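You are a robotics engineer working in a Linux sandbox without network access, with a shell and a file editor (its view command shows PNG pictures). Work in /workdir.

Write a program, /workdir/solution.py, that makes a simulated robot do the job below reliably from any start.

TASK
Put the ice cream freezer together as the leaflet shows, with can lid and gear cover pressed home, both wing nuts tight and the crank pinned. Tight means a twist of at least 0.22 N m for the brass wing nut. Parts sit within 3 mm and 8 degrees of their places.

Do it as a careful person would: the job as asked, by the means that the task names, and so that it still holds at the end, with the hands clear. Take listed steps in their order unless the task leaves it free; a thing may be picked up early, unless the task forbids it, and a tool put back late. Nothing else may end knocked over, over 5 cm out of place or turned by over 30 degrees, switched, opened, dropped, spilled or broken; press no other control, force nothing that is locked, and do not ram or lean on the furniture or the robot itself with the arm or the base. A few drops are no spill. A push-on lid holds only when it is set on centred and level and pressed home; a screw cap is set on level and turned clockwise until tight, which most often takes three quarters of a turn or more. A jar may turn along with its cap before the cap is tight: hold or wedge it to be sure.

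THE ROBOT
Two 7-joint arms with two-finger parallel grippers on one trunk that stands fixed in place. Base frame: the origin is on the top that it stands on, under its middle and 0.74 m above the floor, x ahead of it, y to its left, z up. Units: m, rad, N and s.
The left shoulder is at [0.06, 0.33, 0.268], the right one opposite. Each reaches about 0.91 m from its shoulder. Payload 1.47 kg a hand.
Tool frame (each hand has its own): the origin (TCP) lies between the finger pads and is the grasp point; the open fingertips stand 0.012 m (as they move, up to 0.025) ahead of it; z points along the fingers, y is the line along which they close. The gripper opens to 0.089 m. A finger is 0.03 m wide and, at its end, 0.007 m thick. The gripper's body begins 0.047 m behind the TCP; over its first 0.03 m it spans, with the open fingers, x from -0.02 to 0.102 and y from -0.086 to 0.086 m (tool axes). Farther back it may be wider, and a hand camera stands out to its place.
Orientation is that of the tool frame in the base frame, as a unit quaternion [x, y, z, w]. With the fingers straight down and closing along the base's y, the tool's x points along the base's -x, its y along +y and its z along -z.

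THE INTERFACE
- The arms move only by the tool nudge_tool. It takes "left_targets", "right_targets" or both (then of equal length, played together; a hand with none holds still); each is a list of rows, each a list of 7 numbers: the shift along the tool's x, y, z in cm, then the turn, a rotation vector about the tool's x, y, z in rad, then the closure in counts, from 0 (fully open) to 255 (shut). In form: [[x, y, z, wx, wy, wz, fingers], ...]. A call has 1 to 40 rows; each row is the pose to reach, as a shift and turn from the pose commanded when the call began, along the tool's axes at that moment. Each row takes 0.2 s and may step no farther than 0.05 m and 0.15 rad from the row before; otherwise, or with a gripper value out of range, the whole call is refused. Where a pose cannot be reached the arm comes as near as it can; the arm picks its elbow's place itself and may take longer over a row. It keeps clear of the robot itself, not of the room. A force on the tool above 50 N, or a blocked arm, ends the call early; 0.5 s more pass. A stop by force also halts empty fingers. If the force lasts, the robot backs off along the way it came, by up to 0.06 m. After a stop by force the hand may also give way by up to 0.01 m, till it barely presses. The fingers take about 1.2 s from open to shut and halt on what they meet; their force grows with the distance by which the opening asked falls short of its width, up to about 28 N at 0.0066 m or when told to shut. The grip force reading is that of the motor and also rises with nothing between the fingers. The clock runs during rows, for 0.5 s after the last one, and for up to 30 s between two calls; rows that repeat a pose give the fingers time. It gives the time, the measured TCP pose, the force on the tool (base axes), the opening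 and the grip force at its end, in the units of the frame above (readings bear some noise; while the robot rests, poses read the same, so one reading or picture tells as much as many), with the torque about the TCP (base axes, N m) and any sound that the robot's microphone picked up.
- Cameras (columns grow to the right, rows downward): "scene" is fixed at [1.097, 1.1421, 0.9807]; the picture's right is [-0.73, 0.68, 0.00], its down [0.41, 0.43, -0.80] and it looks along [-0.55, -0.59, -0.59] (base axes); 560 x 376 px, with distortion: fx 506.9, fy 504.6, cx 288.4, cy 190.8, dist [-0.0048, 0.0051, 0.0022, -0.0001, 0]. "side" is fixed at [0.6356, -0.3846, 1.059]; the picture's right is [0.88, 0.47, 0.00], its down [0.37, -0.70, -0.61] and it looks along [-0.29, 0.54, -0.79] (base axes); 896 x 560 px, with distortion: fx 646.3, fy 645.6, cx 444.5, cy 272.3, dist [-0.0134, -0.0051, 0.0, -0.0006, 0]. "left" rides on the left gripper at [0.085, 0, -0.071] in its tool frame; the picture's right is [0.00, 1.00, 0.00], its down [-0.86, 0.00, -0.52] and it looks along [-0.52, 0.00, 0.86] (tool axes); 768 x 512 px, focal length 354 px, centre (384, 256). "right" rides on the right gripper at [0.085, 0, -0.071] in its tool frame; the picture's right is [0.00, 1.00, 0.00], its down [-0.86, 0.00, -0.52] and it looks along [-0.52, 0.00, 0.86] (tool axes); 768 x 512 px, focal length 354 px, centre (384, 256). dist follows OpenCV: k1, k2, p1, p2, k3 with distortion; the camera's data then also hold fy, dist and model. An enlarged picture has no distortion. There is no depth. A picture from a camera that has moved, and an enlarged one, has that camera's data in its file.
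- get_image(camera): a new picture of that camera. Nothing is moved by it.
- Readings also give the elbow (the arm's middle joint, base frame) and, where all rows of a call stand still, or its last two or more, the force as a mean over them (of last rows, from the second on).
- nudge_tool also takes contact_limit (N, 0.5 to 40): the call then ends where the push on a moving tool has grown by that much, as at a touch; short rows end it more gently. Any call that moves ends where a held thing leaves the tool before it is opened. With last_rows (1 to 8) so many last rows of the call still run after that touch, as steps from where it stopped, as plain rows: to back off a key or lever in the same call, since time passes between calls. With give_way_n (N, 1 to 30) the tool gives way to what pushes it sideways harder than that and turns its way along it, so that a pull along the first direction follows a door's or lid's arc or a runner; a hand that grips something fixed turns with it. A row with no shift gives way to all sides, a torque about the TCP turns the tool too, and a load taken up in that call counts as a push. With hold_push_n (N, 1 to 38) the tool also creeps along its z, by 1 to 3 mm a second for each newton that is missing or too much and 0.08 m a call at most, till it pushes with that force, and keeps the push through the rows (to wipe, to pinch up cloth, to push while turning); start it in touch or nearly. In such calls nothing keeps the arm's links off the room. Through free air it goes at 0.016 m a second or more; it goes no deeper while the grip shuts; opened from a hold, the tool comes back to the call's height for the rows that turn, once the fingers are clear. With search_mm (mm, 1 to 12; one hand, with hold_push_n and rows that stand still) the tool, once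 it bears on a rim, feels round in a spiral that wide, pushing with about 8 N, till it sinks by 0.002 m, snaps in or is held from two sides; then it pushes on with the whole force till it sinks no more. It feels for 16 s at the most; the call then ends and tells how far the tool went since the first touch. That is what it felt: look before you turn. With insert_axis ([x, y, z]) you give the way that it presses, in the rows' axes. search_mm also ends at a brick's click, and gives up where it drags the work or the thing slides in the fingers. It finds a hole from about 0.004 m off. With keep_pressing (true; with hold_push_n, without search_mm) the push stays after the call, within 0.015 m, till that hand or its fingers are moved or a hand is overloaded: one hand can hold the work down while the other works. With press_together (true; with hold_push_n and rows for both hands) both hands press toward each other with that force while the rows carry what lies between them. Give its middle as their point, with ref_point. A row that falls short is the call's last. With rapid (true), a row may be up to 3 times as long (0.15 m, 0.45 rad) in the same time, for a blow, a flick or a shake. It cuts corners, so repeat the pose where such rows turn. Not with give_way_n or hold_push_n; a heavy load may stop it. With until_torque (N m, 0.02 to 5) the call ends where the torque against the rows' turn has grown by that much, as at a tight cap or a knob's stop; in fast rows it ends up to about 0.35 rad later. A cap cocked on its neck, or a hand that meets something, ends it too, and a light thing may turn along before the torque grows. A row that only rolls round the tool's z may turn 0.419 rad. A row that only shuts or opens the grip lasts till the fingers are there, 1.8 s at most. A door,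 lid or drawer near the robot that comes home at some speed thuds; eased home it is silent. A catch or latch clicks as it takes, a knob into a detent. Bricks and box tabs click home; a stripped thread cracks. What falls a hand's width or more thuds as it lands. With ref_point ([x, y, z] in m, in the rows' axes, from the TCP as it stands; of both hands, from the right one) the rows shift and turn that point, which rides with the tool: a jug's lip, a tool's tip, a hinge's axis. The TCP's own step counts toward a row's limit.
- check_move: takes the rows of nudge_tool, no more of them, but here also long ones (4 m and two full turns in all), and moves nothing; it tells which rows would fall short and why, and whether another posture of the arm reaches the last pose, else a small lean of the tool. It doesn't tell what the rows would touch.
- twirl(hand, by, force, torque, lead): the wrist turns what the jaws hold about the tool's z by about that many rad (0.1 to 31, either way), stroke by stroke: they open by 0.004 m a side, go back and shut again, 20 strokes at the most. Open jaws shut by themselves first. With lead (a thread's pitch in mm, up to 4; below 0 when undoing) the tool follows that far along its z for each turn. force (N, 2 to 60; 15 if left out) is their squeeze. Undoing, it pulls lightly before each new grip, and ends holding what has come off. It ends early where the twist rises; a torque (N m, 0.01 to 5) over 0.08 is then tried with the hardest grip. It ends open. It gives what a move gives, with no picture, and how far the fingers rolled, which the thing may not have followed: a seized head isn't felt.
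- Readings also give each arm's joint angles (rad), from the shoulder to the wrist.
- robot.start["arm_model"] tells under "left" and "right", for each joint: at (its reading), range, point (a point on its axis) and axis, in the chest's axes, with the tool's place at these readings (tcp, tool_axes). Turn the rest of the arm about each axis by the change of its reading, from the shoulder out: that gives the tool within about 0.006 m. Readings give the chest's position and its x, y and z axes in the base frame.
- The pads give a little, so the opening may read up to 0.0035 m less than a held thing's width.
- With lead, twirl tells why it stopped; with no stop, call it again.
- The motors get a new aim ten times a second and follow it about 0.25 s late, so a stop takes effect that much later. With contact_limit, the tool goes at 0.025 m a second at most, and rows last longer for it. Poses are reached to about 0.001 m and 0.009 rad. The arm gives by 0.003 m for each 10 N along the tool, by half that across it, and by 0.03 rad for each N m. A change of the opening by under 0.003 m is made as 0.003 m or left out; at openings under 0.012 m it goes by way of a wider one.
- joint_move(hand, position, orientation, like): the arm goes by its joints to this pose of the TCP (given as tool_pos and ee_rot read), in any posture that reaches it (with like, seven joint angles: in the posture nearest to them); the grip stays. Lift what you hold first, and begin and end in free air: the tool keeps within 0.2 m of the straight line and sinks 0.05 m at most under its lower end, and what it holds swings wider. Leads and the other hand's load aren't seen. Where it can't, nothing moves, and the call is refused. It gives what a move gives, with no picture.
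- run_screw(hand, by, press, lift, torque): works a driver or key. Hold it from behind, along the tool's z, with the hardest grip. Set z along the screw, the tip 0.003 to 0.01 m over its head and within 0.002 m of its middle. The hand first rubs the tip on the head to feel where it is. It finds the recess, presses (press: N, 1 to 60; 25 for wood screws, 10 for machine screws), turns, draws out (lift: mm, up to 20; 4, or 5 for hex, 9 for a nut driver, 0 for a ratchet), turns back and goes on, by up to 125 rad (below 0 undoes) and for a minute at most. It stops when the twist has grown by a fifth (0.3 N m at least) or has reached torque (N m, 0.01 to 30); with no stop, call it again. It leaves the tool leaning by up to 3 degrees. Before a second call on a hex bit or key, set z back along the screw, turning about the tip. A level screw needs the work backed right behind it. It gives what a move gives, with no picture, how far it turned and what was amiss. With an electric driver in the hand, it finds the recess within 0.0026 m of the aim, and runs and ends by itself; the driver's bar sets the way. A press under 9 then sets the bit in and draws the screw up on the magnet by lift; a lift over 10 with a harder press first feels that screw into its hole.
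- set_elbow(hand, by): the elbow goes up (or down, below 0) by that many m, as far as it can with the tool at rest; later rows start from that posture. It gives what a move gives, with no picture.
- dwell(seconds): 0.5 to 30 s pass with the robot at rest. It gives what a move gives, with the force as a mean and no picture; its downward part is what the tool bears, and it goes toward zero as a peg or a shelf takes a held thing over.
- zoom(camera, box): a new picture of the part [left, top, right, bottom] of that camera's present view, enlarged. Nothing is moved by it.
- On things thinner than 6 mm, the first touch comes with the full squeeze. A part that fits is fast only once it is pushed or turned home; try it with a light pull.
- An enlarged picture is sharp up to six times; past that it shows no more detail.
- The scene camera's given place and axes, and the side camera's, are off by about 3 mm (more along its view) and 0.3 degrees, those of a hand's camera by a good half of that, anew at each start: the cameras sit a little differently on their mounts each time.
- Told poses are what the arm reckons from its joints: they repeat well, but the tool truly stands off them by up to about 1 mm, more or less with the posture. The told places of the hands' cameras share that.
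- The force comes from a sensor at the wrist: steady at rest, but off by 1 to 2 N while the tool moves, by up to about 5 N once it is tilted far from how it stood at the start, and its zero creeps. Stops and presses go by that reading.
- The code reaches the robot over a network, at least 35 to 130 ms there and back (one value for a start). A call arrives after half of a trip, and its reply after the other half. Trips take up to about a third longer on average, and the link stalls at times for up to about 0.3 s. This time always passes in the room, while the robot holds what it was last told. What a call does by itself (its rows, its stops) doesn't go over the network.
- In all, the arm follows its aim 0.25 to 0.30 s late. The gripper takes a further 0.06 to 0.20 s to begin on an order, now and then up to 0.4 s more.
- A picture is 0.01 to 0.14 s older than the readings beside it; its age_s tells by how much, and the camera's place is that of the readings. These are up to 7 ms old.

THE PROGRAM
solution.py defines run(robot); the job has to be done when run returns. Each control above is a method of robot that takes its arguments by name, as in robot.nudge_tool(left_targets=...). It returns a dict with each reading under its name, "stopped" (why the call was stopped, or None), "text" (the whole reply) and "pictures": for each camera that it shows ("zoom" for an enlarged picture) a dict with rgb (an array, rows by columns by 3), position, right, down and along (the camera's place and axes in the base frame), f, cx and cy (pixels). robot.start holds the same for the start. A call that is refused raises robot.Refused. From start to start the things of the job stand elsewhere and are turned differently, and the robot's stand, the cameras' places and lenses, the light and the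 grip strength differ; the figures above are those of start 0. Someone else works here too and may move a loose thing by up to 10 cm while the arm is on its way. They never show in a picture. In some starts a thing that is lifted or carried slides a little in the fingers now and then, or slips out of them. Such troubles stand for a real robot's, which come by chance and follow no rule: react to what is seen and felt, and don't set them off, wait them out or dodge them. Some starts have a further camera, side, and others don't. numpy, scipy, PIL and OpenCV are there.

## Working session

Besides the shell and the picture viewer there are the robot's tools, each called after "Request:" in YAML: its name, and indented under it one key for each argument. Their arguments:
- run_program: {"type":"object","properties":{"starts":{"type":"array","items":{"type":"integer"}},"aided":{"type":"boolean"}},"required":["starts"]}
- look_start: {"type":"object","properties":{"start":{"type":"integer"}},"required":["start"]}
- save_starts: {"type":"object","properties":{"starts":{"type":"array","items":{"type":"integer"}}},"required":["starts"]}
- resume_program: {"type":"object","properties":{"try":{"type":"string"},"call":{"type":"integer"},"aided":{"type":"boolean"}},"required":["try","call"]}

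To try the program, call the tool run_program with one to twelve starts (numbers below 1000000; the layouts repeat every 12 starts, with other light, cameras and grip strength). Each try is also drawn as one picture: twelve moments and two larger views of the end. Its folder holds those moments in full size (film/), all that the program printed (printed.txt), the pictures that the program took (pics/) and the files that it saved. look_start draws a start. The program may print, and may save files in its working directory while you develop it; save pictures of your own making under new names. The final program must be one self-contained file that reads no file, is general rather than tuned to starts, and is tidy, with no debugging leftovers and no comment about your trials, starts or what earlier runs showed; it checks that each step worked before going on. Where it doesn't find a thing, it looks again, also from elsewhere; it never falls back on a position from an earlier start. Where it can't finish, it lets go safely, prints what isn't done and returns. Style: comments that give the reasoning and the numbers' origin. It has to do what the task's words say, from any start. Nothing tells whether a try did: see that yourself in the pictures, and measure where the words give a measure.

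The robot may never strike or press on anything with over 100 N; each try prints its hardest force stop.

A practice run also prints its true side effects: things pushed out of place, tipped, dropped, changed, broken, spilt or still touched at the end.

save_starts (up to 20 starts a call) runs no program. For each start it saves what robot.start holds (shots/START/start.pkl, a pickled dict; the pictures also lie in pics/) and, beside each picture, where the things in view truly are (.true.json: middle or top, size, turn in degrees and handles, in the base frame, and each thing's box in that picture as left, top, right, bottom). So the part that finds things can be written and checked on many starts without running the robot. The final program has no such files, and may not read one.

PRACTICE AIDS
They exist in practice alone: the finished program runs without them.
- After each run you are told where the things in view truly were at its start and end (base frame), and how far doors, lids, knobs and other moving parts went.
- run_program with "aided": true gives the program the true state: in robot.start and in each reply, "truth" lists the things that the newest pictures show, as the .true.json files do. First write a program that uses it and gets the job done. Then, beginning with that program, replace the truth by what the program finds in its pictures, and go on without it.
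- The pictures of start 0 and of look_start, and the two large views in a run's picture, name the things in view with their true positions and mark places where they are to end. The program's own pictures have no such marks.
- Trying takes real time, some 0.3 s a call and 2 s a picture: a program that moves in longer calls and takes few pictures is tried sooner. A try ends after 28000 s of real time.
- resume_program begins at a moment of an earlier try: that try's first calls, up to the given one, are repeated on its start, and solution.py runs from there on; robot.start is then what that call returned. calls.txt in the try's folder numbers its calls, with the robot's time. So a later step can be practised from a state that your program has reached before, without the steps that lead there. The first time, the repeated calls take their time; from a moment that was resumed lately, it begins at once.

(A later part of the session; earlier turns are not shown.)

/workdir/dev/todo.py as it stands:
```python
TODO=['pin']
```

```bash
cd /workdir; ls; ls src dev runs; wc -l src/*.py dev/*.py; cat build.py go.sh res.sh last.sh sum.sh
```

```text
__pycache__
build.py
dev
go.sh
last.sh
pics
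res.sh
runs
shots
solution.py
src
start0
sum.sh
dev:
ba.py
common.py
det.py
f1.py
f2.py
fake.py
feas.py
kin.py
layouts.py
map.py
mont.py
off.py
ov.py
photo.py
shapes0.py
todo.py
trace.py
viz.py
why.py
x0.py
x1.py
x2.py
x3.py
x4.py
x5.py

runs:
002_start6
003_start9
005_start0
006_start0
007_start0
008_start6
009_start10
010_start12
010_start13
010_start14
010_start15
010_start16
010_start17
010_start18
010_start19
010_start20
010_start21
010_start22
010_start23
011_start10
012_start10
013_start10
014_start10
015_start10
016_start10
017_start10
018_start10
019_start10
020_start0
020_start2
020_start4
020_start7
021_start7
022_start7
023_start7
024_start7
025_start7
026_start7
027_start7
028_start7
029_start7

src:
a_geom.py
b_shapes.py
c_vision.py
c_wsearch.py
d_arm.py
e_hand.py
f_parts.py
g_plan.py
h_job.py
i_work.py
j_fit.py
   198 src/a_geom.py
    52 src/b_shapes.py
   201 src/c_vision.py
   157 src/c_wsearch.py
   290 src/d_arm.py
   185 src/e_hand.py
   164 src/f_parts.py
   144 src/g_plan.py
   322 src/h_job.py
   170 src/i_work.py
   225 src/j_fit.py
    70 dev/ba.py
    31 dev/common.py
     8 dev/det.py
     7 dev/f1.py
    19 dev/f2.py
    24 dev/fake.py
    25 dev/feas.py
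    37 dev/kin.py
     1 dev/layouts.py
    14 dev/map.py
     9 dev/mont.py
    10 dev/off.py
    29 dev/ov.py
    34 dev/photo.py
    67 dev/shapes0.py
     1 dev/todo.py
    87 dev/trace.py
    23 dev/viz.py
    23 dev/why.py
    77 dev/x0.py
    11 dev/x1.py
    23 dev/x2.py
    21 dev/x3.py
     4 dev/x4.py
     9 dev/x5.py
  2772 total
import sys,glob,pickle,base64,zlib
# build.py -> the final program;  build.py dev/x.py ... [ck.pkl] -> with development code (and a checkpoint) appended
parts=sorted(glob.glob('/workdir/src/*.py'))
s=''.join(open(p).read() for p in parts)
for p in sys.argv[1:]:
    if p.endswith('.pkl'):
        ck=pickle.load(open(p,'rb'))
        for pic in ck['start']['pictures'].values(): pic['rgb']=pic['rgb'] if isinstance(pic['rgb'],tuple) else pic['rgb'].shape
        s+='\nBLOB=%r\n'%base64.b64encode(zlib.compress(pickle.dumps(ck))).decode(); print('resume at call',ck['calls'])
    else: s+='\n\n'+open(p).read()
open('/workdir/solution.py','w').write(s)
#!/bin/bash
# go.sh dev/x.py [ck]
cd /workdir; python3 build.py dev/layouts.py dev/common.py dev/trace.py "$@" && python3 -m py_compile solution.py
#!/bin/bash
# res.sh ck 'list of names' [extra dev file]
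cd /workdir; echo "TODO=$2" > dev/todo.py; ./go.sh dev/todo.py ${3:-dev/x4.py} $1
#!/bin/bash
d=$(ls -d /workdir/runs/* | tail -1); echo $d; grep -v "${2:- travel }" $d/log.txt | sed 's/ the force on the tool changed by as much as was asked.*/ contact/' | cut -c1-${1:-260}; tail $d/printed.txt
#!/bin/bash
for d in /workdir/runs/$1*; do echo "=== $d"; grep -E "${2:-RESULT|SHORT|PLAN|PRINT|JOINTS|REFUSED|heard|left the tool}" $d/log.txt | sed -E 's/F \[.*\] w=/w=/' | cut -c1-${3:-170}; tail -n 1 $d/log.txt | cut -c1-120; done
```

```bash
cd /workdir; cat src/a_geom.py src/b_shapes.py
```

```text
import copy
import functools
import math
from collections import namedtuple
from dataclasses import dataclass

import cv2
import numpy as np
from scipy.spatial import Delaunay, cKDTree
from scipy.spatial.transform import Rotation

MM = 1e-3
DEG = math.pi / 180
EX, EY, EZ = np.eye(3)


class Trouble(Exception):
    """A step did not come out as it should."""


class Lost(Trouble):
    """A thing is not where it was thought to be."""

    def __init__(self, name):
        super().__init__(f'the {name} is not where it was')
        self.name = name


# ---------------------------------------------------------------------------
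# Poses: 4 x 4 matrices, in m and rad
# ---------------------------------------------------------------------------

def move(x=0.0, y=0.0, z=0.0):
    T = np.eye(4)
    T[:3, 3] = x, y, z
    return T


def turn(vector):
    T = np.eye(4)
    T[:3, :3] = Rotation.from_rotvec(vector).as_matrix()
    return T


def inv(T):
    out = np.eye(4)
    out[:3, :3] = T[:3, :3].T
    out[:3, 3] = -T[:3, :3].T @ T[:3, 3]
    return out


def apply(T, points):
    return np.asarray(points) @ T[:3, :3].T + T[:3, 3]


def rotvec(T):
    return Rotation.from_matrix(T[:3, :3]).as_rotvec()


def norm(v):
    return np.linalg.norm(v, axis=-1)


def unit(v):
    return v / (norm(v)[..., None] + 1e-12)


def heading(v):
    return math.atan2(v[1], v[0])


def wrap(angle, period=2 * math.pi):
    return (angle + period / 2) % period - period / 2


def between(A, B, share):
    """The pose that share of the straight way from A to B."""
    T = A @ turn(rotvec(inv(A) @ B) * share)
    T[:3, 3] = A[:3, 3] + share * (B[:3, 3] - A[:3, 3])
    return T


def line(poses, step, spin):
    """Poses on the straight ways through poses, at most step (m) and spin (rad) apart, without the first."""
    out = []
    for A, B in zip(poses, poses[1:]):
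        count = int(max(norm(B[:3, 3] - A[:3, 3]) / step, norm(rotvec(inv(A) @ B)) / spin)) + 1
        out += [between(A, B, (k + 1) / count) for k in range(count)]
    return out


def displaced(T, step, pivot):
    """T shifted by step[:3] and turned by step[3:] about the point pivot."""
    return move(*(pivot + step[:3])) @ turn(step[3:]) @ move(*-pivot) @ T


# ---------------------------------------------------------------------------
# Shapes: triangle meshes, built from outlines in mm
# ---------------------------------------------------------------------------

def skin(rings):
    """Triangles that join each closed ring of corners to the next."""
    a, d = rings[:-1], rings[1:]
    b, c = np.roll(a, -1, 1), np.roll(d, -1, 1)
    faces = np.concatenate([np.stack([a, b, c], 2), np.stack([a, c, d], 2)]).reshape(-1, 3, 3)
    area = np.cross(faces[:, 1] - faces[:, 0], faces[:, 2] - faces[:, 0])
    outward = np.einsum('ij,ij', area, faces[:, 0]) > 0
    return faces[norm(area) > 1e-9][:, ::1 if outward else -1] * MM


def lathe(profile, sides=40):
    """A closed (radius, z) outline swept round z."""
    r, z = np.array(list(profile) + [profile[0]], float).T
    a = (np.arange(sides) + .5) * 2 * math.pi / sides
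    return skin(np.stack([np.outer(r, np.cos(a)), np.outer(r, np.sin(a)), np.outer(z, a * 0 + 1)], 2))


def rod(radius, z0, z1, sides=24):
    return lathe([(0, z0), (radius, z0), (radius, z1), (0, z1)], sides)


def prism(outline, z0, z1):
    """A convex (x, y) outline drawn out along z."""
    rim = np.array(outline, float)
    hub = rim * 0 + rim.mean(0)
    return skin(np.array([np.c_[xy, np.full(len(xy), z)] for xy, z in ((hub, z0), (rim, z0), (rim, z1), (hub, z1))]))


def box(x0, x1, y0, y1, z0, z1):
    return prism([(x0, y0), (x1, y0), (x1, y1), (x0, y1)], z0, z1)


def put(faces, x=0, y=0, z=0, about=EZ, by=0):
    """The faces turned by so many degrees, then shifted by so many mm."""
    return apply(move(x * MM, y * MM, z * MM) @ turn(about * by * DEG), faces)


def scatter(faces, spacing):
    """Points all over the faces, about spacing apart, and the face of each."""
    points, owners = [], []
    for k, face in enumerate(faces):
        # Rows fan out from the corner opposite the shortest side.
        first = np.argmin(norm(np.roll(face, -1, 0) - np.roll(face, -2, 0)))
        a, b, c = np.roll(face, -first, 0)
        u = np.linspace(0, 1, int(max(norm(b - a), norm(c - a)) / spacing * 1.5) + 2)[:, None, None]
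        v = np.linspace(0, 1, int(norm(c - b) / spacing * 1.5) + 2)[None, :, None]
        points.append((a + u * (b - a + v * (c - b))).reshape(-1, 3))
        owners.append(np.full(len(points[-1]), k))
    points, owners = np.concatenate(points), np.concatenate(owners)
    keep = np.unique(np.floor(points / spacing + .37).astype(int), axis=0, return_index=True)[1]
    return points[keep], owners[keep]


class Shape:
    """A rigid thing made of (colour, faces) pieces, with the edges a camera may see."""

    def __init__(self, *pieces, spacing=3 * MM):
        self.faces = np.concatenate([faces for _, faces in pieces])
        self.colours = np.concatenate([[colour] * len(faces) for colour, faces in pieces])
        self.normals = unit(np.cross(self.faces[:, 1] - self.faces[:, 0], self.faces[:, 2] - self.faces[:, 0]))
        self.corners = self.faces.reshape(-1, 3)
        self.middle = (self.corners.min(0) + self.corners.max(0)) / 2
        self.radius = norm(self.corners - self.middle).max()
        self.spacing, self._cloud = spacing, None
        edges, first = [], 0
        for _, faces in pieces:
            sides = {}
            for k, face in enumerate(np.round(faces * 1e7).astype(int).tolist(), first):
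                for i in range(3):
                    sides.setdefault(tuple(sorted((tuple(face[i]), tuple(face[i - 1])))), []).append((k, i))
            edges += [(*pair[0], pair[1][0]) for pair in sides.values() if len(pair) == 2]
            first += len(faces)
        k, i, other = np.array(edges).T
        bend = np.einsum('ij,ij->i', self.normals[k], self.normals[other])
        k, i, other, bend = (x[bend < .9999] for x in (k, i, other, bend))
        self.ends = np.stack([self.faces[k, i], self.faces[k, i - 1]], 1)
        self.sides = np.stack([self.normals[k], self.normals[other]], 1)
        self.sharp = bend < math.cos(32 * DEG)

    def cloud(self):
        """Points on the surface and the face of each."""
        if self._cloud is None:
            self._cloud = scatter(self.faces, self.spacing)
        return self._cloud


def hidden(points, eye, faces):
    """Which points lie behind a face, seen from eye (all in one frame)."""
    a, b, c = (faces[:, i] - eye for i in range(3))
    volume = np.einsum('ij,ij->i', a, np.cross(b, c))
    front = volume < -1e-15
    rays = (points - eye).astype(np.float32)
    # Each ray as a mix of the three rays to a face's corners: all shares are
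    # positive where it passes through the face, and their sum tells the depth.
    shares = [rays @ (np.cross(p[front], q[front]) / volume[front, None]).T.astype(np.float32)
              for p, q in ((b, c), (c, a), (a, b))]
    inside = (shares[0] > -1e-5) & (shares[1] > -1e-5) & (shares[2] > -1e-5)
    return (inside & (sum(shares) > 1 + .4 * MM / norm(rays)[:, None])).any(1)


# ---------------------------------------------------------------------------
# The parts. All sizes are in mm and were measured in close-up pictures.
# ---------------------------------------------------------------------------

def ring(inner, outer, z0, z1, sides=40):
    return lathe([(inner, z0), (outer, z0), (outer, z1), (inner, z1)], sides)


def along_y(faces, z=0):
    return put(faces, z=z, about=EX, by=-90)


def around(count, *pieces):
    """The pieces repeated evenly round z."""
    return [(colour, put(faces, by=360 * k / count)) for k in range(count) for colour, faces in pieces]


ROOT2 = math.sqrt(2)                # a lathe with four sides makes a square from its half diagonal
WING = put(prism([(8, 2.3), (17.9, 7.2), (23.9, 17.1), (21, 24), (14.2, 23), (8, 10.5)], -1.9, 1.9), about=EX, by=90)

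# Upright parts have their origin in the middle of their foot. Tub and frame have x along
# the studs and y toward the crank; the crank has its origin in the middle of its hub.
PAD = box(-13.8, 13.8, 80.2, 95.6, 190, 200)
SHAPES = {
    'tub': Shape(('wood', lathe([(0, 0), (82.2, 0), (95, 190), (84.3, 190), (73.6, 13), (0, 13)], 16)), ('steel', PAD),
                 *around(2, ('steel', box(86.1, 117.8, -13.7, 13.7, 191, 200)),
                         ('steel', put(lathe([(0, 200), (3.85, 200), (3.85, 217.3), (3.05, 219.4), (0, 219.4)], 20), 106))),
                 spacing=4 * MM),
    'can': Shape(('steel', lathe([(0, 0), (48.1, 0), (48.1, 155), (44.7, 155), (44.7, 3), (0, 3)], 48)), spacing=4 * MM),
    'dasher': Shape(('steel', lathe([(0, 0), (2.8, 0), (4.3, 2.4), (4.3, 203.6), (2.8, 206), (0, 206)], 16)),
                    *around(4, ('wood', box(33.4, 43, -1.7, 1.7, 15.3, 131.4)),
                            *(('steel', box(3, 34, -1.2, 1.2, z - 5.3, z + 5.3)) for z in (24.6, 72.8, 121.1)))),
    'lid': Shape(('steel', lathe([(5, 0), (52.2, 0), (52.2, 12), (14, 12), (14, 28), (5, 28)], 48))),
    'frame': Shape(('green', lathe([(5, 0), (30.1, 0), (30.1, 32), (27, 32), (27, 9.7), (5, 9.7)])),
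                   ('green', along_y(rod(10.9, 28, 100), 20.3)), ('green', box(-12, 12, 27.5, 100, 0, 9.7)),
                   ('steel', along_y(lathe([(0, 100), (6 * ROOT2, 100), (6 * ROOT2, 132.4), (4 * ROOT2, 136.2), (0, 136.2)], 4), 20.3)),
                   ('dark', put(rod(3.15, 14.25, 26.35, 16), y=126.6)),
                   *around(2, ('green', box(27.5, 119, -12.9, 12.9, 0, 9.7)), ('dark', put(rod(4.6, -.05, 9.75, 20), 106)))),
    'nut': Shape(('brass', ring(4.9, 9.05, 0, 11.1, 24)), *around(2, ('brass', WING)), spacing=2 * MM),
    'gear': Shape(('brass', lathe([(4.8, 0), (22.6, 0), (22.6, 6), (10, 6), (10, 26), (4.8, 26)], 32))),
    'cover': Shape(('green', lathe([(0, 0), (26, 0), (26, 6), (30.1, 6), (30.1, 13.8), (8.3, 17.6), (8.3, 33.2),
                                    (6.6, 35), (0, 35)]))),
    'crank': Shape(('green', along_y(ring(6.3 * ROOT2, 11.75 * ROOT2, -8.85, 8.85, 4))),
                   ('green', box(-6.3, 6.3, -.85, 5.75, -87.9, -11.4)),
                   ('red', along_y(lathe([(0, 6), (6.8, 6), (9.85, 14.6), (11.7, 51), (9.7, 68.2), (0, 68.2)], 24), -80.2))),
    'pin': Shape(('steel', rod(2.5, 0, 22.7, 16)), ('red', rod(6.1, 22.7, 39.7)), spacing=2 * MM),
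    'block': Shape(('wood', box(-22, 22, -22, 22, 0, 28))),
    'leaflet': Shape(('steel', put(prism([(0, 0), (-140, 265), (-193, 0)], -210, 210), about=EX, by=90)), spacing=8 * MM),
}
SHAPES['nut 1'] = SHAPES['nut 2'] = SHAPES['nut']
```

```bash
cd /workdir; cat src/c_vision.py src/c_wsearch.py
```

```text
# ---------------------------------------------------------------------------
# Vision: the edges of a shape are laid onto the edges in a picture
# ---------------------------------------------------------------------------

class View:
    """A picture with its camera's pose (x right, y down, z along)."""

    def __init__(self, picture, pose=None):
        if pose is None:
            pose = move(*picture['position'])
            axes = np.array([picture['right'], picture['down'], picture['along']]).T
            pose[:3, :3] = Rotation.from_matrix(axes).as_matrix()
        self.place(pose)
        self.f = picture['f']
        self.centre = np.array([picture['cx'], picture['cy']]) - .5
        self.rgb = np.asarray(picture['rgb'])[..., :3]
        self.size = np.array(self.rgb.shape[1::-1])
        self.blockers = []                  # shapes with their poses that may hide things
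        self.robot = np.zeros((0, 4))       # the robot as balls
        self.trust = 1.0                    # how well the camera's place is known
        self._known = {}

    @property
    def paints(self):
        if 'paints' not in self._known:
            self._known['paints'] = paints(self.rgb)
        return self._known['paints']

    def among(self, things):
        """The same view, with more shapes that may be in the way."""
        view = copy.copy(self)
        view.blockers = self.blockers + things
        return view

    def place(self, pose):
        self.pose, self.eye = pose, pose[:3, 3]

    def depth(self, points):
        return (points - self.eye) @ self.pose[:3, 2]

    def project(self, points):
        p = (points - self.eye) @ self.pose[:3, :3]
        return self.centre + self.f * p[..., :2] / np.maximum(p[..., 2:], 1e-3)

    def ray(self, pixels):
        p = (np.asarray(pixels, float) - self.centre) / self.f
        return np.concatenate([p, np.ones_like(p[..., :1])], -1) @ self.pose[:3, :3].T

    def inside(self, pixels, rim=2):
        return ((pixels >= rim) & (pixels <= self.size - 1 - rim)).all(-1)

    def sees(self, points, others=()):
        """Which points are in the picture and not behind a blocker or one of others."""
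        seen = self.inside(self.project(points)) & (self.depth(points) > .02)
        rays = unit(points - self.eye)
        middles, radii = self.robot[:, :3] - self.eye, self.robot[:, 3]
        along = rays @ middles.T
        seen &= ~((along ** 2 > norm(middles) ** 2 - radii ** 2) & (along > radii + .02)
                  & (along < norm(points - self.eye)[:, None] - radii)).any(1)
        for shape, T in [*others, *self.blockers]:
            k = seen & (norm(np.cross(rays, apply(T, shape.middle) - self.eye)) < shape.radius)
            if k.any():
                back = inv(T)
                seen[k] = ~hidden(apply(back, points[k]), apply(back, self.eye), shape.faces)
        return seen

    def slopes(self, blur):
        """The colour slopes along u and v after a blur of so many pixels, scaled to the height of a step."""
        blur = round(1.4 ** round(math.log(max(blur, 1), 1.4)), 2)
        if blur not in self._known:
            # The root evens out the contrast of dark and bright paint.
            soft = cv2.GaussianBlur(np.sqrt(self.rgb.astype(np.float32) + 8) * 16, (0, 0), blur)
            gain = math.hypot(blur, .8) * 2.5 / 8
            self._known[blur] = [cv2.Sobel(soft, -1, *order, scale=gain) for order in ((1, 0), (0, 1))]
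        return self._known[blur]

    def contrast(self, pixels, normals, blur):
        """The colour step across normals at pixels, less half of that along them."""
        u, v = (np.ascontiguousarray(pixels[..., i], np.float32) for i in (0, 1))
        du, dv = (cv2.remap(s, u, v, cv2.INTER_LINEAR) for s in self.slopes(blur))
        nu, nv = normals[..., :1].astype(np.float32), normals[..., 1:].astype(np.float32)
        return np.maximum(norm(du * nu + dv * nv) - .5 * norm(du * nv - dv * nu), 0)


def outline(shape, T, view, count):
    """About count points on the shape's visible edges and the edges' directions, in its own frame."""
    eye = apply(inv(T), view.eye)
    facing = np.einsum('ijk,ik->ij', shape.sides, eye - shape.ends[:, 0]) > 0
    ends = shape.ends[(facing[:, 0] != facing[:, 1]) | (facing.any(1) & shape.sharp)]
    ends = ends[(view.depth(apply(T, ends)) > .02).all(1)]
    if not len(ends):
        return np.zeros((0, 3)), np.zeros((0, 3))
    pixels = view.project(apply(T, ends))
    run = np.r_[0, np.cumsum(norm(pixels[:, 1] - pixels[:, 0]) + 1e-6)]
    at = np.arange(1, run[-1], max(2.5, run[-1] / (8 * count)))
    k = np.searchsorted(run, at) - 1
    along = ends[k, 1] - ends[k, 0]
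    points = ends[k, 0] + along * ((at - run[k]) / (run[k + 1] - run[k]))[:, None]
    k = np.flatnonzero(view.inside(view.project(apply(T, points))))
    k = k[::max(1, len(k) // (2 * count))]
    k = k[view.sees(apply(T, points[k]), [(shape, T)])]
    return points[k], unit(along[k])


class Edges:
    """A shape's edge points as one view shows them at the pose T."""

    def __init__(self, view, T, points, along, pivot):
        self.view = view
        self.points = apply(T, points)
        self.pixels = view.project(self.points)
        tangent = unit(view.project(apply(T, points + along * 1e-4)) - self.pixels)
        self.normals = tangent[:, ::-1] * (1, -1)
        self.scale = view.f / view.depth(self.points)
        # Pixels across the edge for each m of shift and each rad of turn about pivot.
        lean = -np.einsum('ij,ij->i', self.normals, self.pixels - view.centre) / view.f
        way = np.c_[self.normals, lean] @ view.pose[:3, :3].T * self.scale[:, None]
        self.jacobian = np.c_[way, np.cross(self.points - pivot, way)]

    def score(self, steps, pivot, blur):
        """For each trial step, the sum over the points of how clear an edge lies under them (0 to 1)."""
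        k = slice(None, None, max(1, len(self.points) // 150))
        turns = Rotation.from_rotvec(steps[:, 3:]).as_matrix()
        points = (self.points[k] - pivot) @ turns.transpose(0, 2, 1) + (pivot + steps[:, None, :3])
        step = self.view.contrast(self.view.project(points), self.normals[k], blur)
        return (step / (step + 25)).mean(1) * len(self.points)

    def nearest(self, reach, blur):
        """For each point, the offset in pixels of the best edge within reach, and its contrast."""
        offsets = np.linspace(-1, 1, 25) * reach
        step = self.view.contrast(self.pixels[:, None] + offsets[:, None] * self.normals[:, None],
                                  self.normals[:, None], blur)
        left, mid, right = step[:, :-2], step[:, 1:-1], step[:, 2:]
        merit = ((mid > left) & (mid >= right)) * mid / (mid + 25) * (1 - .7 * (offsets[1:-1] / reach) ** 2)
        i, k = np.arange(len(step)), merit.argmax(1)
        left, mid, right = left[i, k], mid[i, k], right[i, k]
        fine = np.clip(.5 * (right - left) / np.maximum(2 * mid - left - right, 1e-6), -.5, .5)
        return offsets[k + 1] + fine * reach / 12, mid * (merit[i, k] > 0)


def fit(shape, guess, views, spread, axes=np.eye(3), pivot=None, count=250):
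    """Refine a shape's pose; returns it and, for each view, the share of its edge points that lie on edges.

    spread tells how far off the guess may be: three shifts along axes and three turns
    about them at pivot (a point of the shape). Trial poses are drawn in ever narrower
    clouds to get near, then robust least squares settle on the nearest edges.
    """
    rng = np.random.default_rng(0)
    pivot = apply(guess, shape.middle if pivot is None else pivot)
    basis = np.kron(np.eye(2), axes) * np.asarray(spread)
    state = np.zeros(6)

    def pose():
        return displaced(guess, basis @ state, pivot)

    def trace():
        found = [(view, outline(shape, pose(), view, count)) for view in views]
        return [(view, points) for view, points in found if len(points[0]) > 8]

    def edges(lines):
        return [Edges(view, pose(), *points, pivot + (basis @ state)[:3]) for view, points in lines]

    lines = trace()
    if not lines:
        return guess, np.zeros(len(views))
    cloud = np.eye(6)
    for _ in range(7):
        now = edges(lines)
        widths = [np.median(norm(e.jacobian @ basis @ cloud)) for e in now]
        if max(widths) < 1.5:
            break
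        trials = rng.normal(size=(900, 6)) @ cloud.T * rng.choice([.5, 1, 1.5], (900, 1))
        trials[0] = 0
        score = sum(e.score(trials @ basis.T, pivot + (basis @ state)[:3], min(width / 4, 8))
                    for e, width in zip(now, widths)) / sum(len(e.points) for e in now)
        best = trials[np.argsort(.001 * norm(state + trials) ** 2 - score)[:30]]
        state = state + best[:8].mean(0)
        cloud = np.linalg.cholesky(.7 * np.cov(best.T) + .12 * cloud @ cloud.T + 1e-12 * np.eye(6))
    for reach in (8, 6, 4, 3, 2.5, 2.5):
        if reach in (8, 3):
            lines = trace()
            if not lines:
                return guess, np.zeros(len(views))
        now = edges(lines)
        # Reach is meant for an enlarged picture, at some 10 pixels a mm.
        reaches = [reach * np.clip(np.median(e.scale) * MM / 10, .45, 1) for e in now]
        found = [e.nearest(r, max(1, r / 4)) for e, r in zip(now, reaches)]
        offset, contrast = (np.concatenate(x) for x in zip(*found))
        width = np.concatenate([np.full(len(e.points), r / 3) for e, r in zip(now, reaches)])
        A = np.concatenate([e.jacobian for e in now]) @ basis
        step = np.zeros(6)
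        for _ in range(5):
            # Neighbouring points err together, so ten of them count as one.
            weight = contrast / (contrast + 25) / (1 + ((offset - A @ step) / width) ** 2) ** 2 / width ** 2 / 10
            step = np.linalg.solve((A.T * weight) @ A + np.eye(6), (A.T * weight) @ offset - state)
        state = state + step
    hits = (contrast > 10) & (np.abs(offset - A @ step) < 2.2 * width)
    shares = dict(zip((e.view for e in now), map(np.mean, np.split(hits, np.cumsum([len(e.points) for e in now])[:-1]))))
    return pose(), np.array([shares.get(view, 0) for view in views])


# ---------------------------------------------------------------------------
# Search: all views are laid onto level layers, and a thing's top view is slid over them
# ---------------------------------------------------------------------------

PAINTS = ['green', 'red', 'brass', 'steel', 'wood']


def paints(rgb):
    """How much each pixel looks like each of the paints, from 0 to 1.

    The ratios green/red and blue/green are taken relative to those of the table's wood,
    which removes brightness and colour cast. The bounds were read off close-ups of the parts.
    """
    logs = np.log(cv2.GaussianBlur(rgb.astype(np.float32), (0, 0), .7) + 8)
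    a, b = logs[..., 1] - logs[..., 0], logs[..., 2] - logs[..., 1]
    wood = (np.abs(a + .27) < .16) & (np.abs(b + .42) < .2) & (logs[..., 1] > 4.1)
    a, b = (x - (np.median(x[wood]) if wood.mean() > .08 else usual) for x, usual in ((a, -.27), (b, -.41)))

    def ramp(x, low, high):
        return np.clip((x - low) / (high - low), 0, 1)

    green = ramp(a - .6 * np.maximum(b, 0), .15, .3)
    found = [green, ramp(np.minimum(b, 0) - a, .15, .35),
             ramp(1.5 * np.minimum(a, 0) - np.maximum(a - .2, 0) - b, .12, .3),
             ramp(np.minimum(b, 2.5 * a), .12, .28) * (1 - green)]
    return np.stack(found + [1 - np.max(found, 0)], -1).astype(np.float32)


def uncovered(view):
    """The picture's pixels that show neither the robot nor a blocker."""
    mask = np.ones(view.rgb.shape[:2], np.uint8)
    for shape, T in view.blockers:
        faces = apply(T, shape.faces)
        for face in view.project(faces[(view.depth(faces) > .005).all(1)]):
            cv2.fillConvexPoly(mask, np.clip(face, -9999, 9999).astype(np.int32), 0)
    for ball in view.robot[view.depth(view.robot[:, :3]) > view.robot[:, 3] + .02]:
        cv2.circle(mask, view.project(ball[:3]).astype(int).tolist(), int(view.f * ball[3] / view.depth(ball[:3])), 0, -1)
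    return cv2.erode(mask, np.ones((3, 3), np.uint8)).astype(np.float32)


class Layers:
    """The paints and edges that the views show, on average, in each cell of a level layer."""

    def __init__(self, views, low, high, cell):
        self.grid = np.mgrid[low[0]:high[0]:cell, low[1]:high[1]:cell, 0:1][..., 0].transpose(1, 2, 0).astype(np.float32)
        self.sources, self.known = [], {}
        for view in views:
            blur = max(.3 * cell * view.f / view.eye[2] * view.pose[2, 2] ** 2, .3)
            tone = np.sqrt(view.rgb.astype(np.float32) + 8) * 16
            self.sources.append((view, uncovered(view), *(cv2.GaussianBlur(x, (0, 0), blur) for x in (tone, view.paints))))

    def at(self, z):
        """Seven maps: the five paints, and the edges' strength times cosine and sine of twice their normal's heading."""
        if z not in self.known:
            total, weights = np.zeros((*self.grid.shape[:2], 7), np.float32), .2
            points = self.grid + np.float32(z * EZ)
            for view, mask, tone, paint in self.sources:
                pixels = view.project(points).astype(np.float32)
                weight = cv2.remap(mask, pixels, None, cv2.INTER_NEAREST) * (view.depth(points) > .05)
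                if weight.any():
                    flat = cv2.remap(tone, pixels, None, cv2.INTER_LINEAR)
                    dx, dy = (cv2.Sobel(flat, -1, *order, scale=1 / 4) for order in ((0, 1), (1, 0)))
                    xx, xy, yy = (np.einsum('ijk,ijk->ij', p, q) for p, q in ((dx, dx), (dx, dy), (dy, dy)))
                    edges = np.stack([xx - yy, 2 * xy], -1) / (xx + yy + 20 ** 2)[..., None]
                    weight = cv2.erode(weight.astype(np.float32), np.ones((3, 3), np.uint8))[..., None]
                    total += weight * np.concatenate([cv2.remap(paint, pixels, None, cv2.INTER_LINEAR), edges], -1)
                    weights = weights + weight
            self.known[z] = np.ascontiguousarray(cv2.GaussianBlur(total / weights, (0, 0), .6).transpose(2, 0, 1))
        return self.known[z]


def top_view(shape, rest, cell):
    """What marks a resting shape from above: points on its paints, on the table round it and on its edges."""
    lens = dict(rgb=np.zeros((1, 1, 3)), f=4000, cx=1000, cy=1000)
    view = View(lens, move(*apply(rest, shape.middle) + 2 * EZ) @ turn(EX * math.pi))
    view.size = np.array([2000, 2000])

    def plain(points, count):
        """Some of the points that can be seen from most sides."""
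        seen = sum(~hidden(points, apply(inv(rest), view.eye + side), shape.faces) for side in (0, EX, EY, -EX, -EY))
        k = np.flatnonzero(seen >= 4)
        return np.random.default_rng(0).permutation(k)[:count]

    points, faces = shape.cloud()
    up = np.flatnonzero((shape.normals[faces] @ rest[2, :3] > .4) & np.isin(shape.colours[faces], PAINTS))
    up = up[::len(up) // 1500 + 1]
    marks = []
    for paint in sorted(set(shape.colours[faces[up]])):
        some = points[up[shape.colours[faces[up]] == paint]]
        marks.append((PAINTS.index(paint), apply(rest, some[plain(some, 30)])))
    marks = [(paint, some) for paint, some in marks if len(some) > 3]
    edge, along = outline(shape, rest, view, 200)
    k = plain(edge, 70)
    edge, along = apply(rest, edge[k]), along[k] @ rest[:3, :3].T
    rim = edge + np.cross(unit(along * (1, 1, 0)), EZ) * (.004 + 1.5 * cell) * np.array([1, -1])[:, None, None]
    rim = rim.reshape(-1, 3)
    rim = rim[cKDTree(apply(rest, points)[:, :2]).query(rim[:, :2])[0] > .003 + cell][:40]
    return marks, rim, edge, np.arctan2(along[:, 1], along[:, 0]) + math.pi / 2


def search(shape, rests, twins, views, low, high):
    """The three likeliest poses of a shape in each of its rests, between the corners low and high: (score, pose)."""
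    cell = float(np.clip(shape.radius / 22, .0028, .012))
    pad = int(shape.radius / cell) + 5
    layers = Layers(views, np.subtract(low[:2], pad * cell), np.add(high[:2], pad * cell), cell)
    rows, columns = np.array(layers.grid.shape[:2]) - 2 * pad
    found = []
    for rest in rests:
        rest = move(*-apply(rest, shape.middle) * (1, 1, 0)) @ rest
        marks, rim, edge, normals = top_view(shape, rest, cell)
        own = [paint for paint, _ in marks if PAINTS[paint] != 'wood']
        period = 2 * math.pi / (len(twins) if abs(rest[2, 2]) > .99 else 1)
        steps = 1 if period < 1 else int(period * min(shape.radius / cell, 20) / 1.7) + 1
        peaks, chosen = [], []
        for yaw in np.linspace(0, period, steps, endpoint=False):
            terms = [(paint, some, 1 / len(marks)) for paint, some in marks]
            terms += [(paint, rim, -.7 / len(own)) for paint in own]
            terms += [(5, edge, 2 * np.cos(2 * (normals + yaw))), (6, edge, 2 * np.sin(2 * (normals + yaw)))]
            score = np.zeros((rows, columns), np.float32)
            for feature, points, weight in terms:
                cells = np.round(apply(turn(EZ * yaw), points) / (cell, cell, 2.5 * cell)).astype(int) + (pad, pad, 0)
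                for (i, j, k), w in zip(cells, np.broadcast_to(weight, len(points)) / max(len(points), 1)):
                    score += np.float32(w) * layers.at(k * 2.5 * cell)[feature, i:i + rows, j:j + columns]
            for _ in range(3):
                i, j = np.unravel_index(score.argmax(), score.shape)
                peaks.append((float(score[i, j]), move(*layers.grid[i + pad, j + pad]) @ turn(EZ * yaw) @ rest))
                cv2.circle(score, (int(j), int(i)), pad // 2, -9, -1)
        probe = shape.cloud()[0][::20]
        for score, T in sorted(peaks, key=lambda peak: -peak[0]):
            if len(chosen) < 3 and all(norm(apply(T, probe) - apply(U, probe)).mean() > .35 * shape.radius for _, U in chosen):
                chosen.append((score, T))
        found += chosen
    return found


def painted(shape, T, views):
    """How much of the shape's upper side shows its paint, averaged over its paints other than wood."""
    points, faces = shape.cloud()
    shares = []
    for k, paint in enumerate(PAINTS[:-1]):
        up = np.flatnonzero((shape.colours[faces] == paint) & (shape.normals[faces] @ T[2, :3] > .4))
        some = apply(T, points[up[::len(up) // 150 + 1]])
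        values = [view.paints[(*np.round(view.project(some[view.sees(some, [(shape, T)])])).astype(int).T[::-1], k)]
                  for view in views]
        if sum(map(len, values)) > 3:
            shares.append(np.concatenate(values).mean())
    return float(np.mean(shares)) if shares else 0.0


def clearest(shape, T, views, count):
    """The views that tell the shape's place best, by their trust and by the length of its edges in pixels."""
    lengths = {view: len(outline(shape, T, view, 400)[0]) for view in views
               if view.inside(view.project(apply(T, shape.middle)), -150)}
    worth = {view: length * view.trust for view, length in lengths.items() if length > 12}
    return [view for view in sorted(worth, key=worth.get, reverse=True)[:count] if worth[view] > .45 * max(worth.values())]
```

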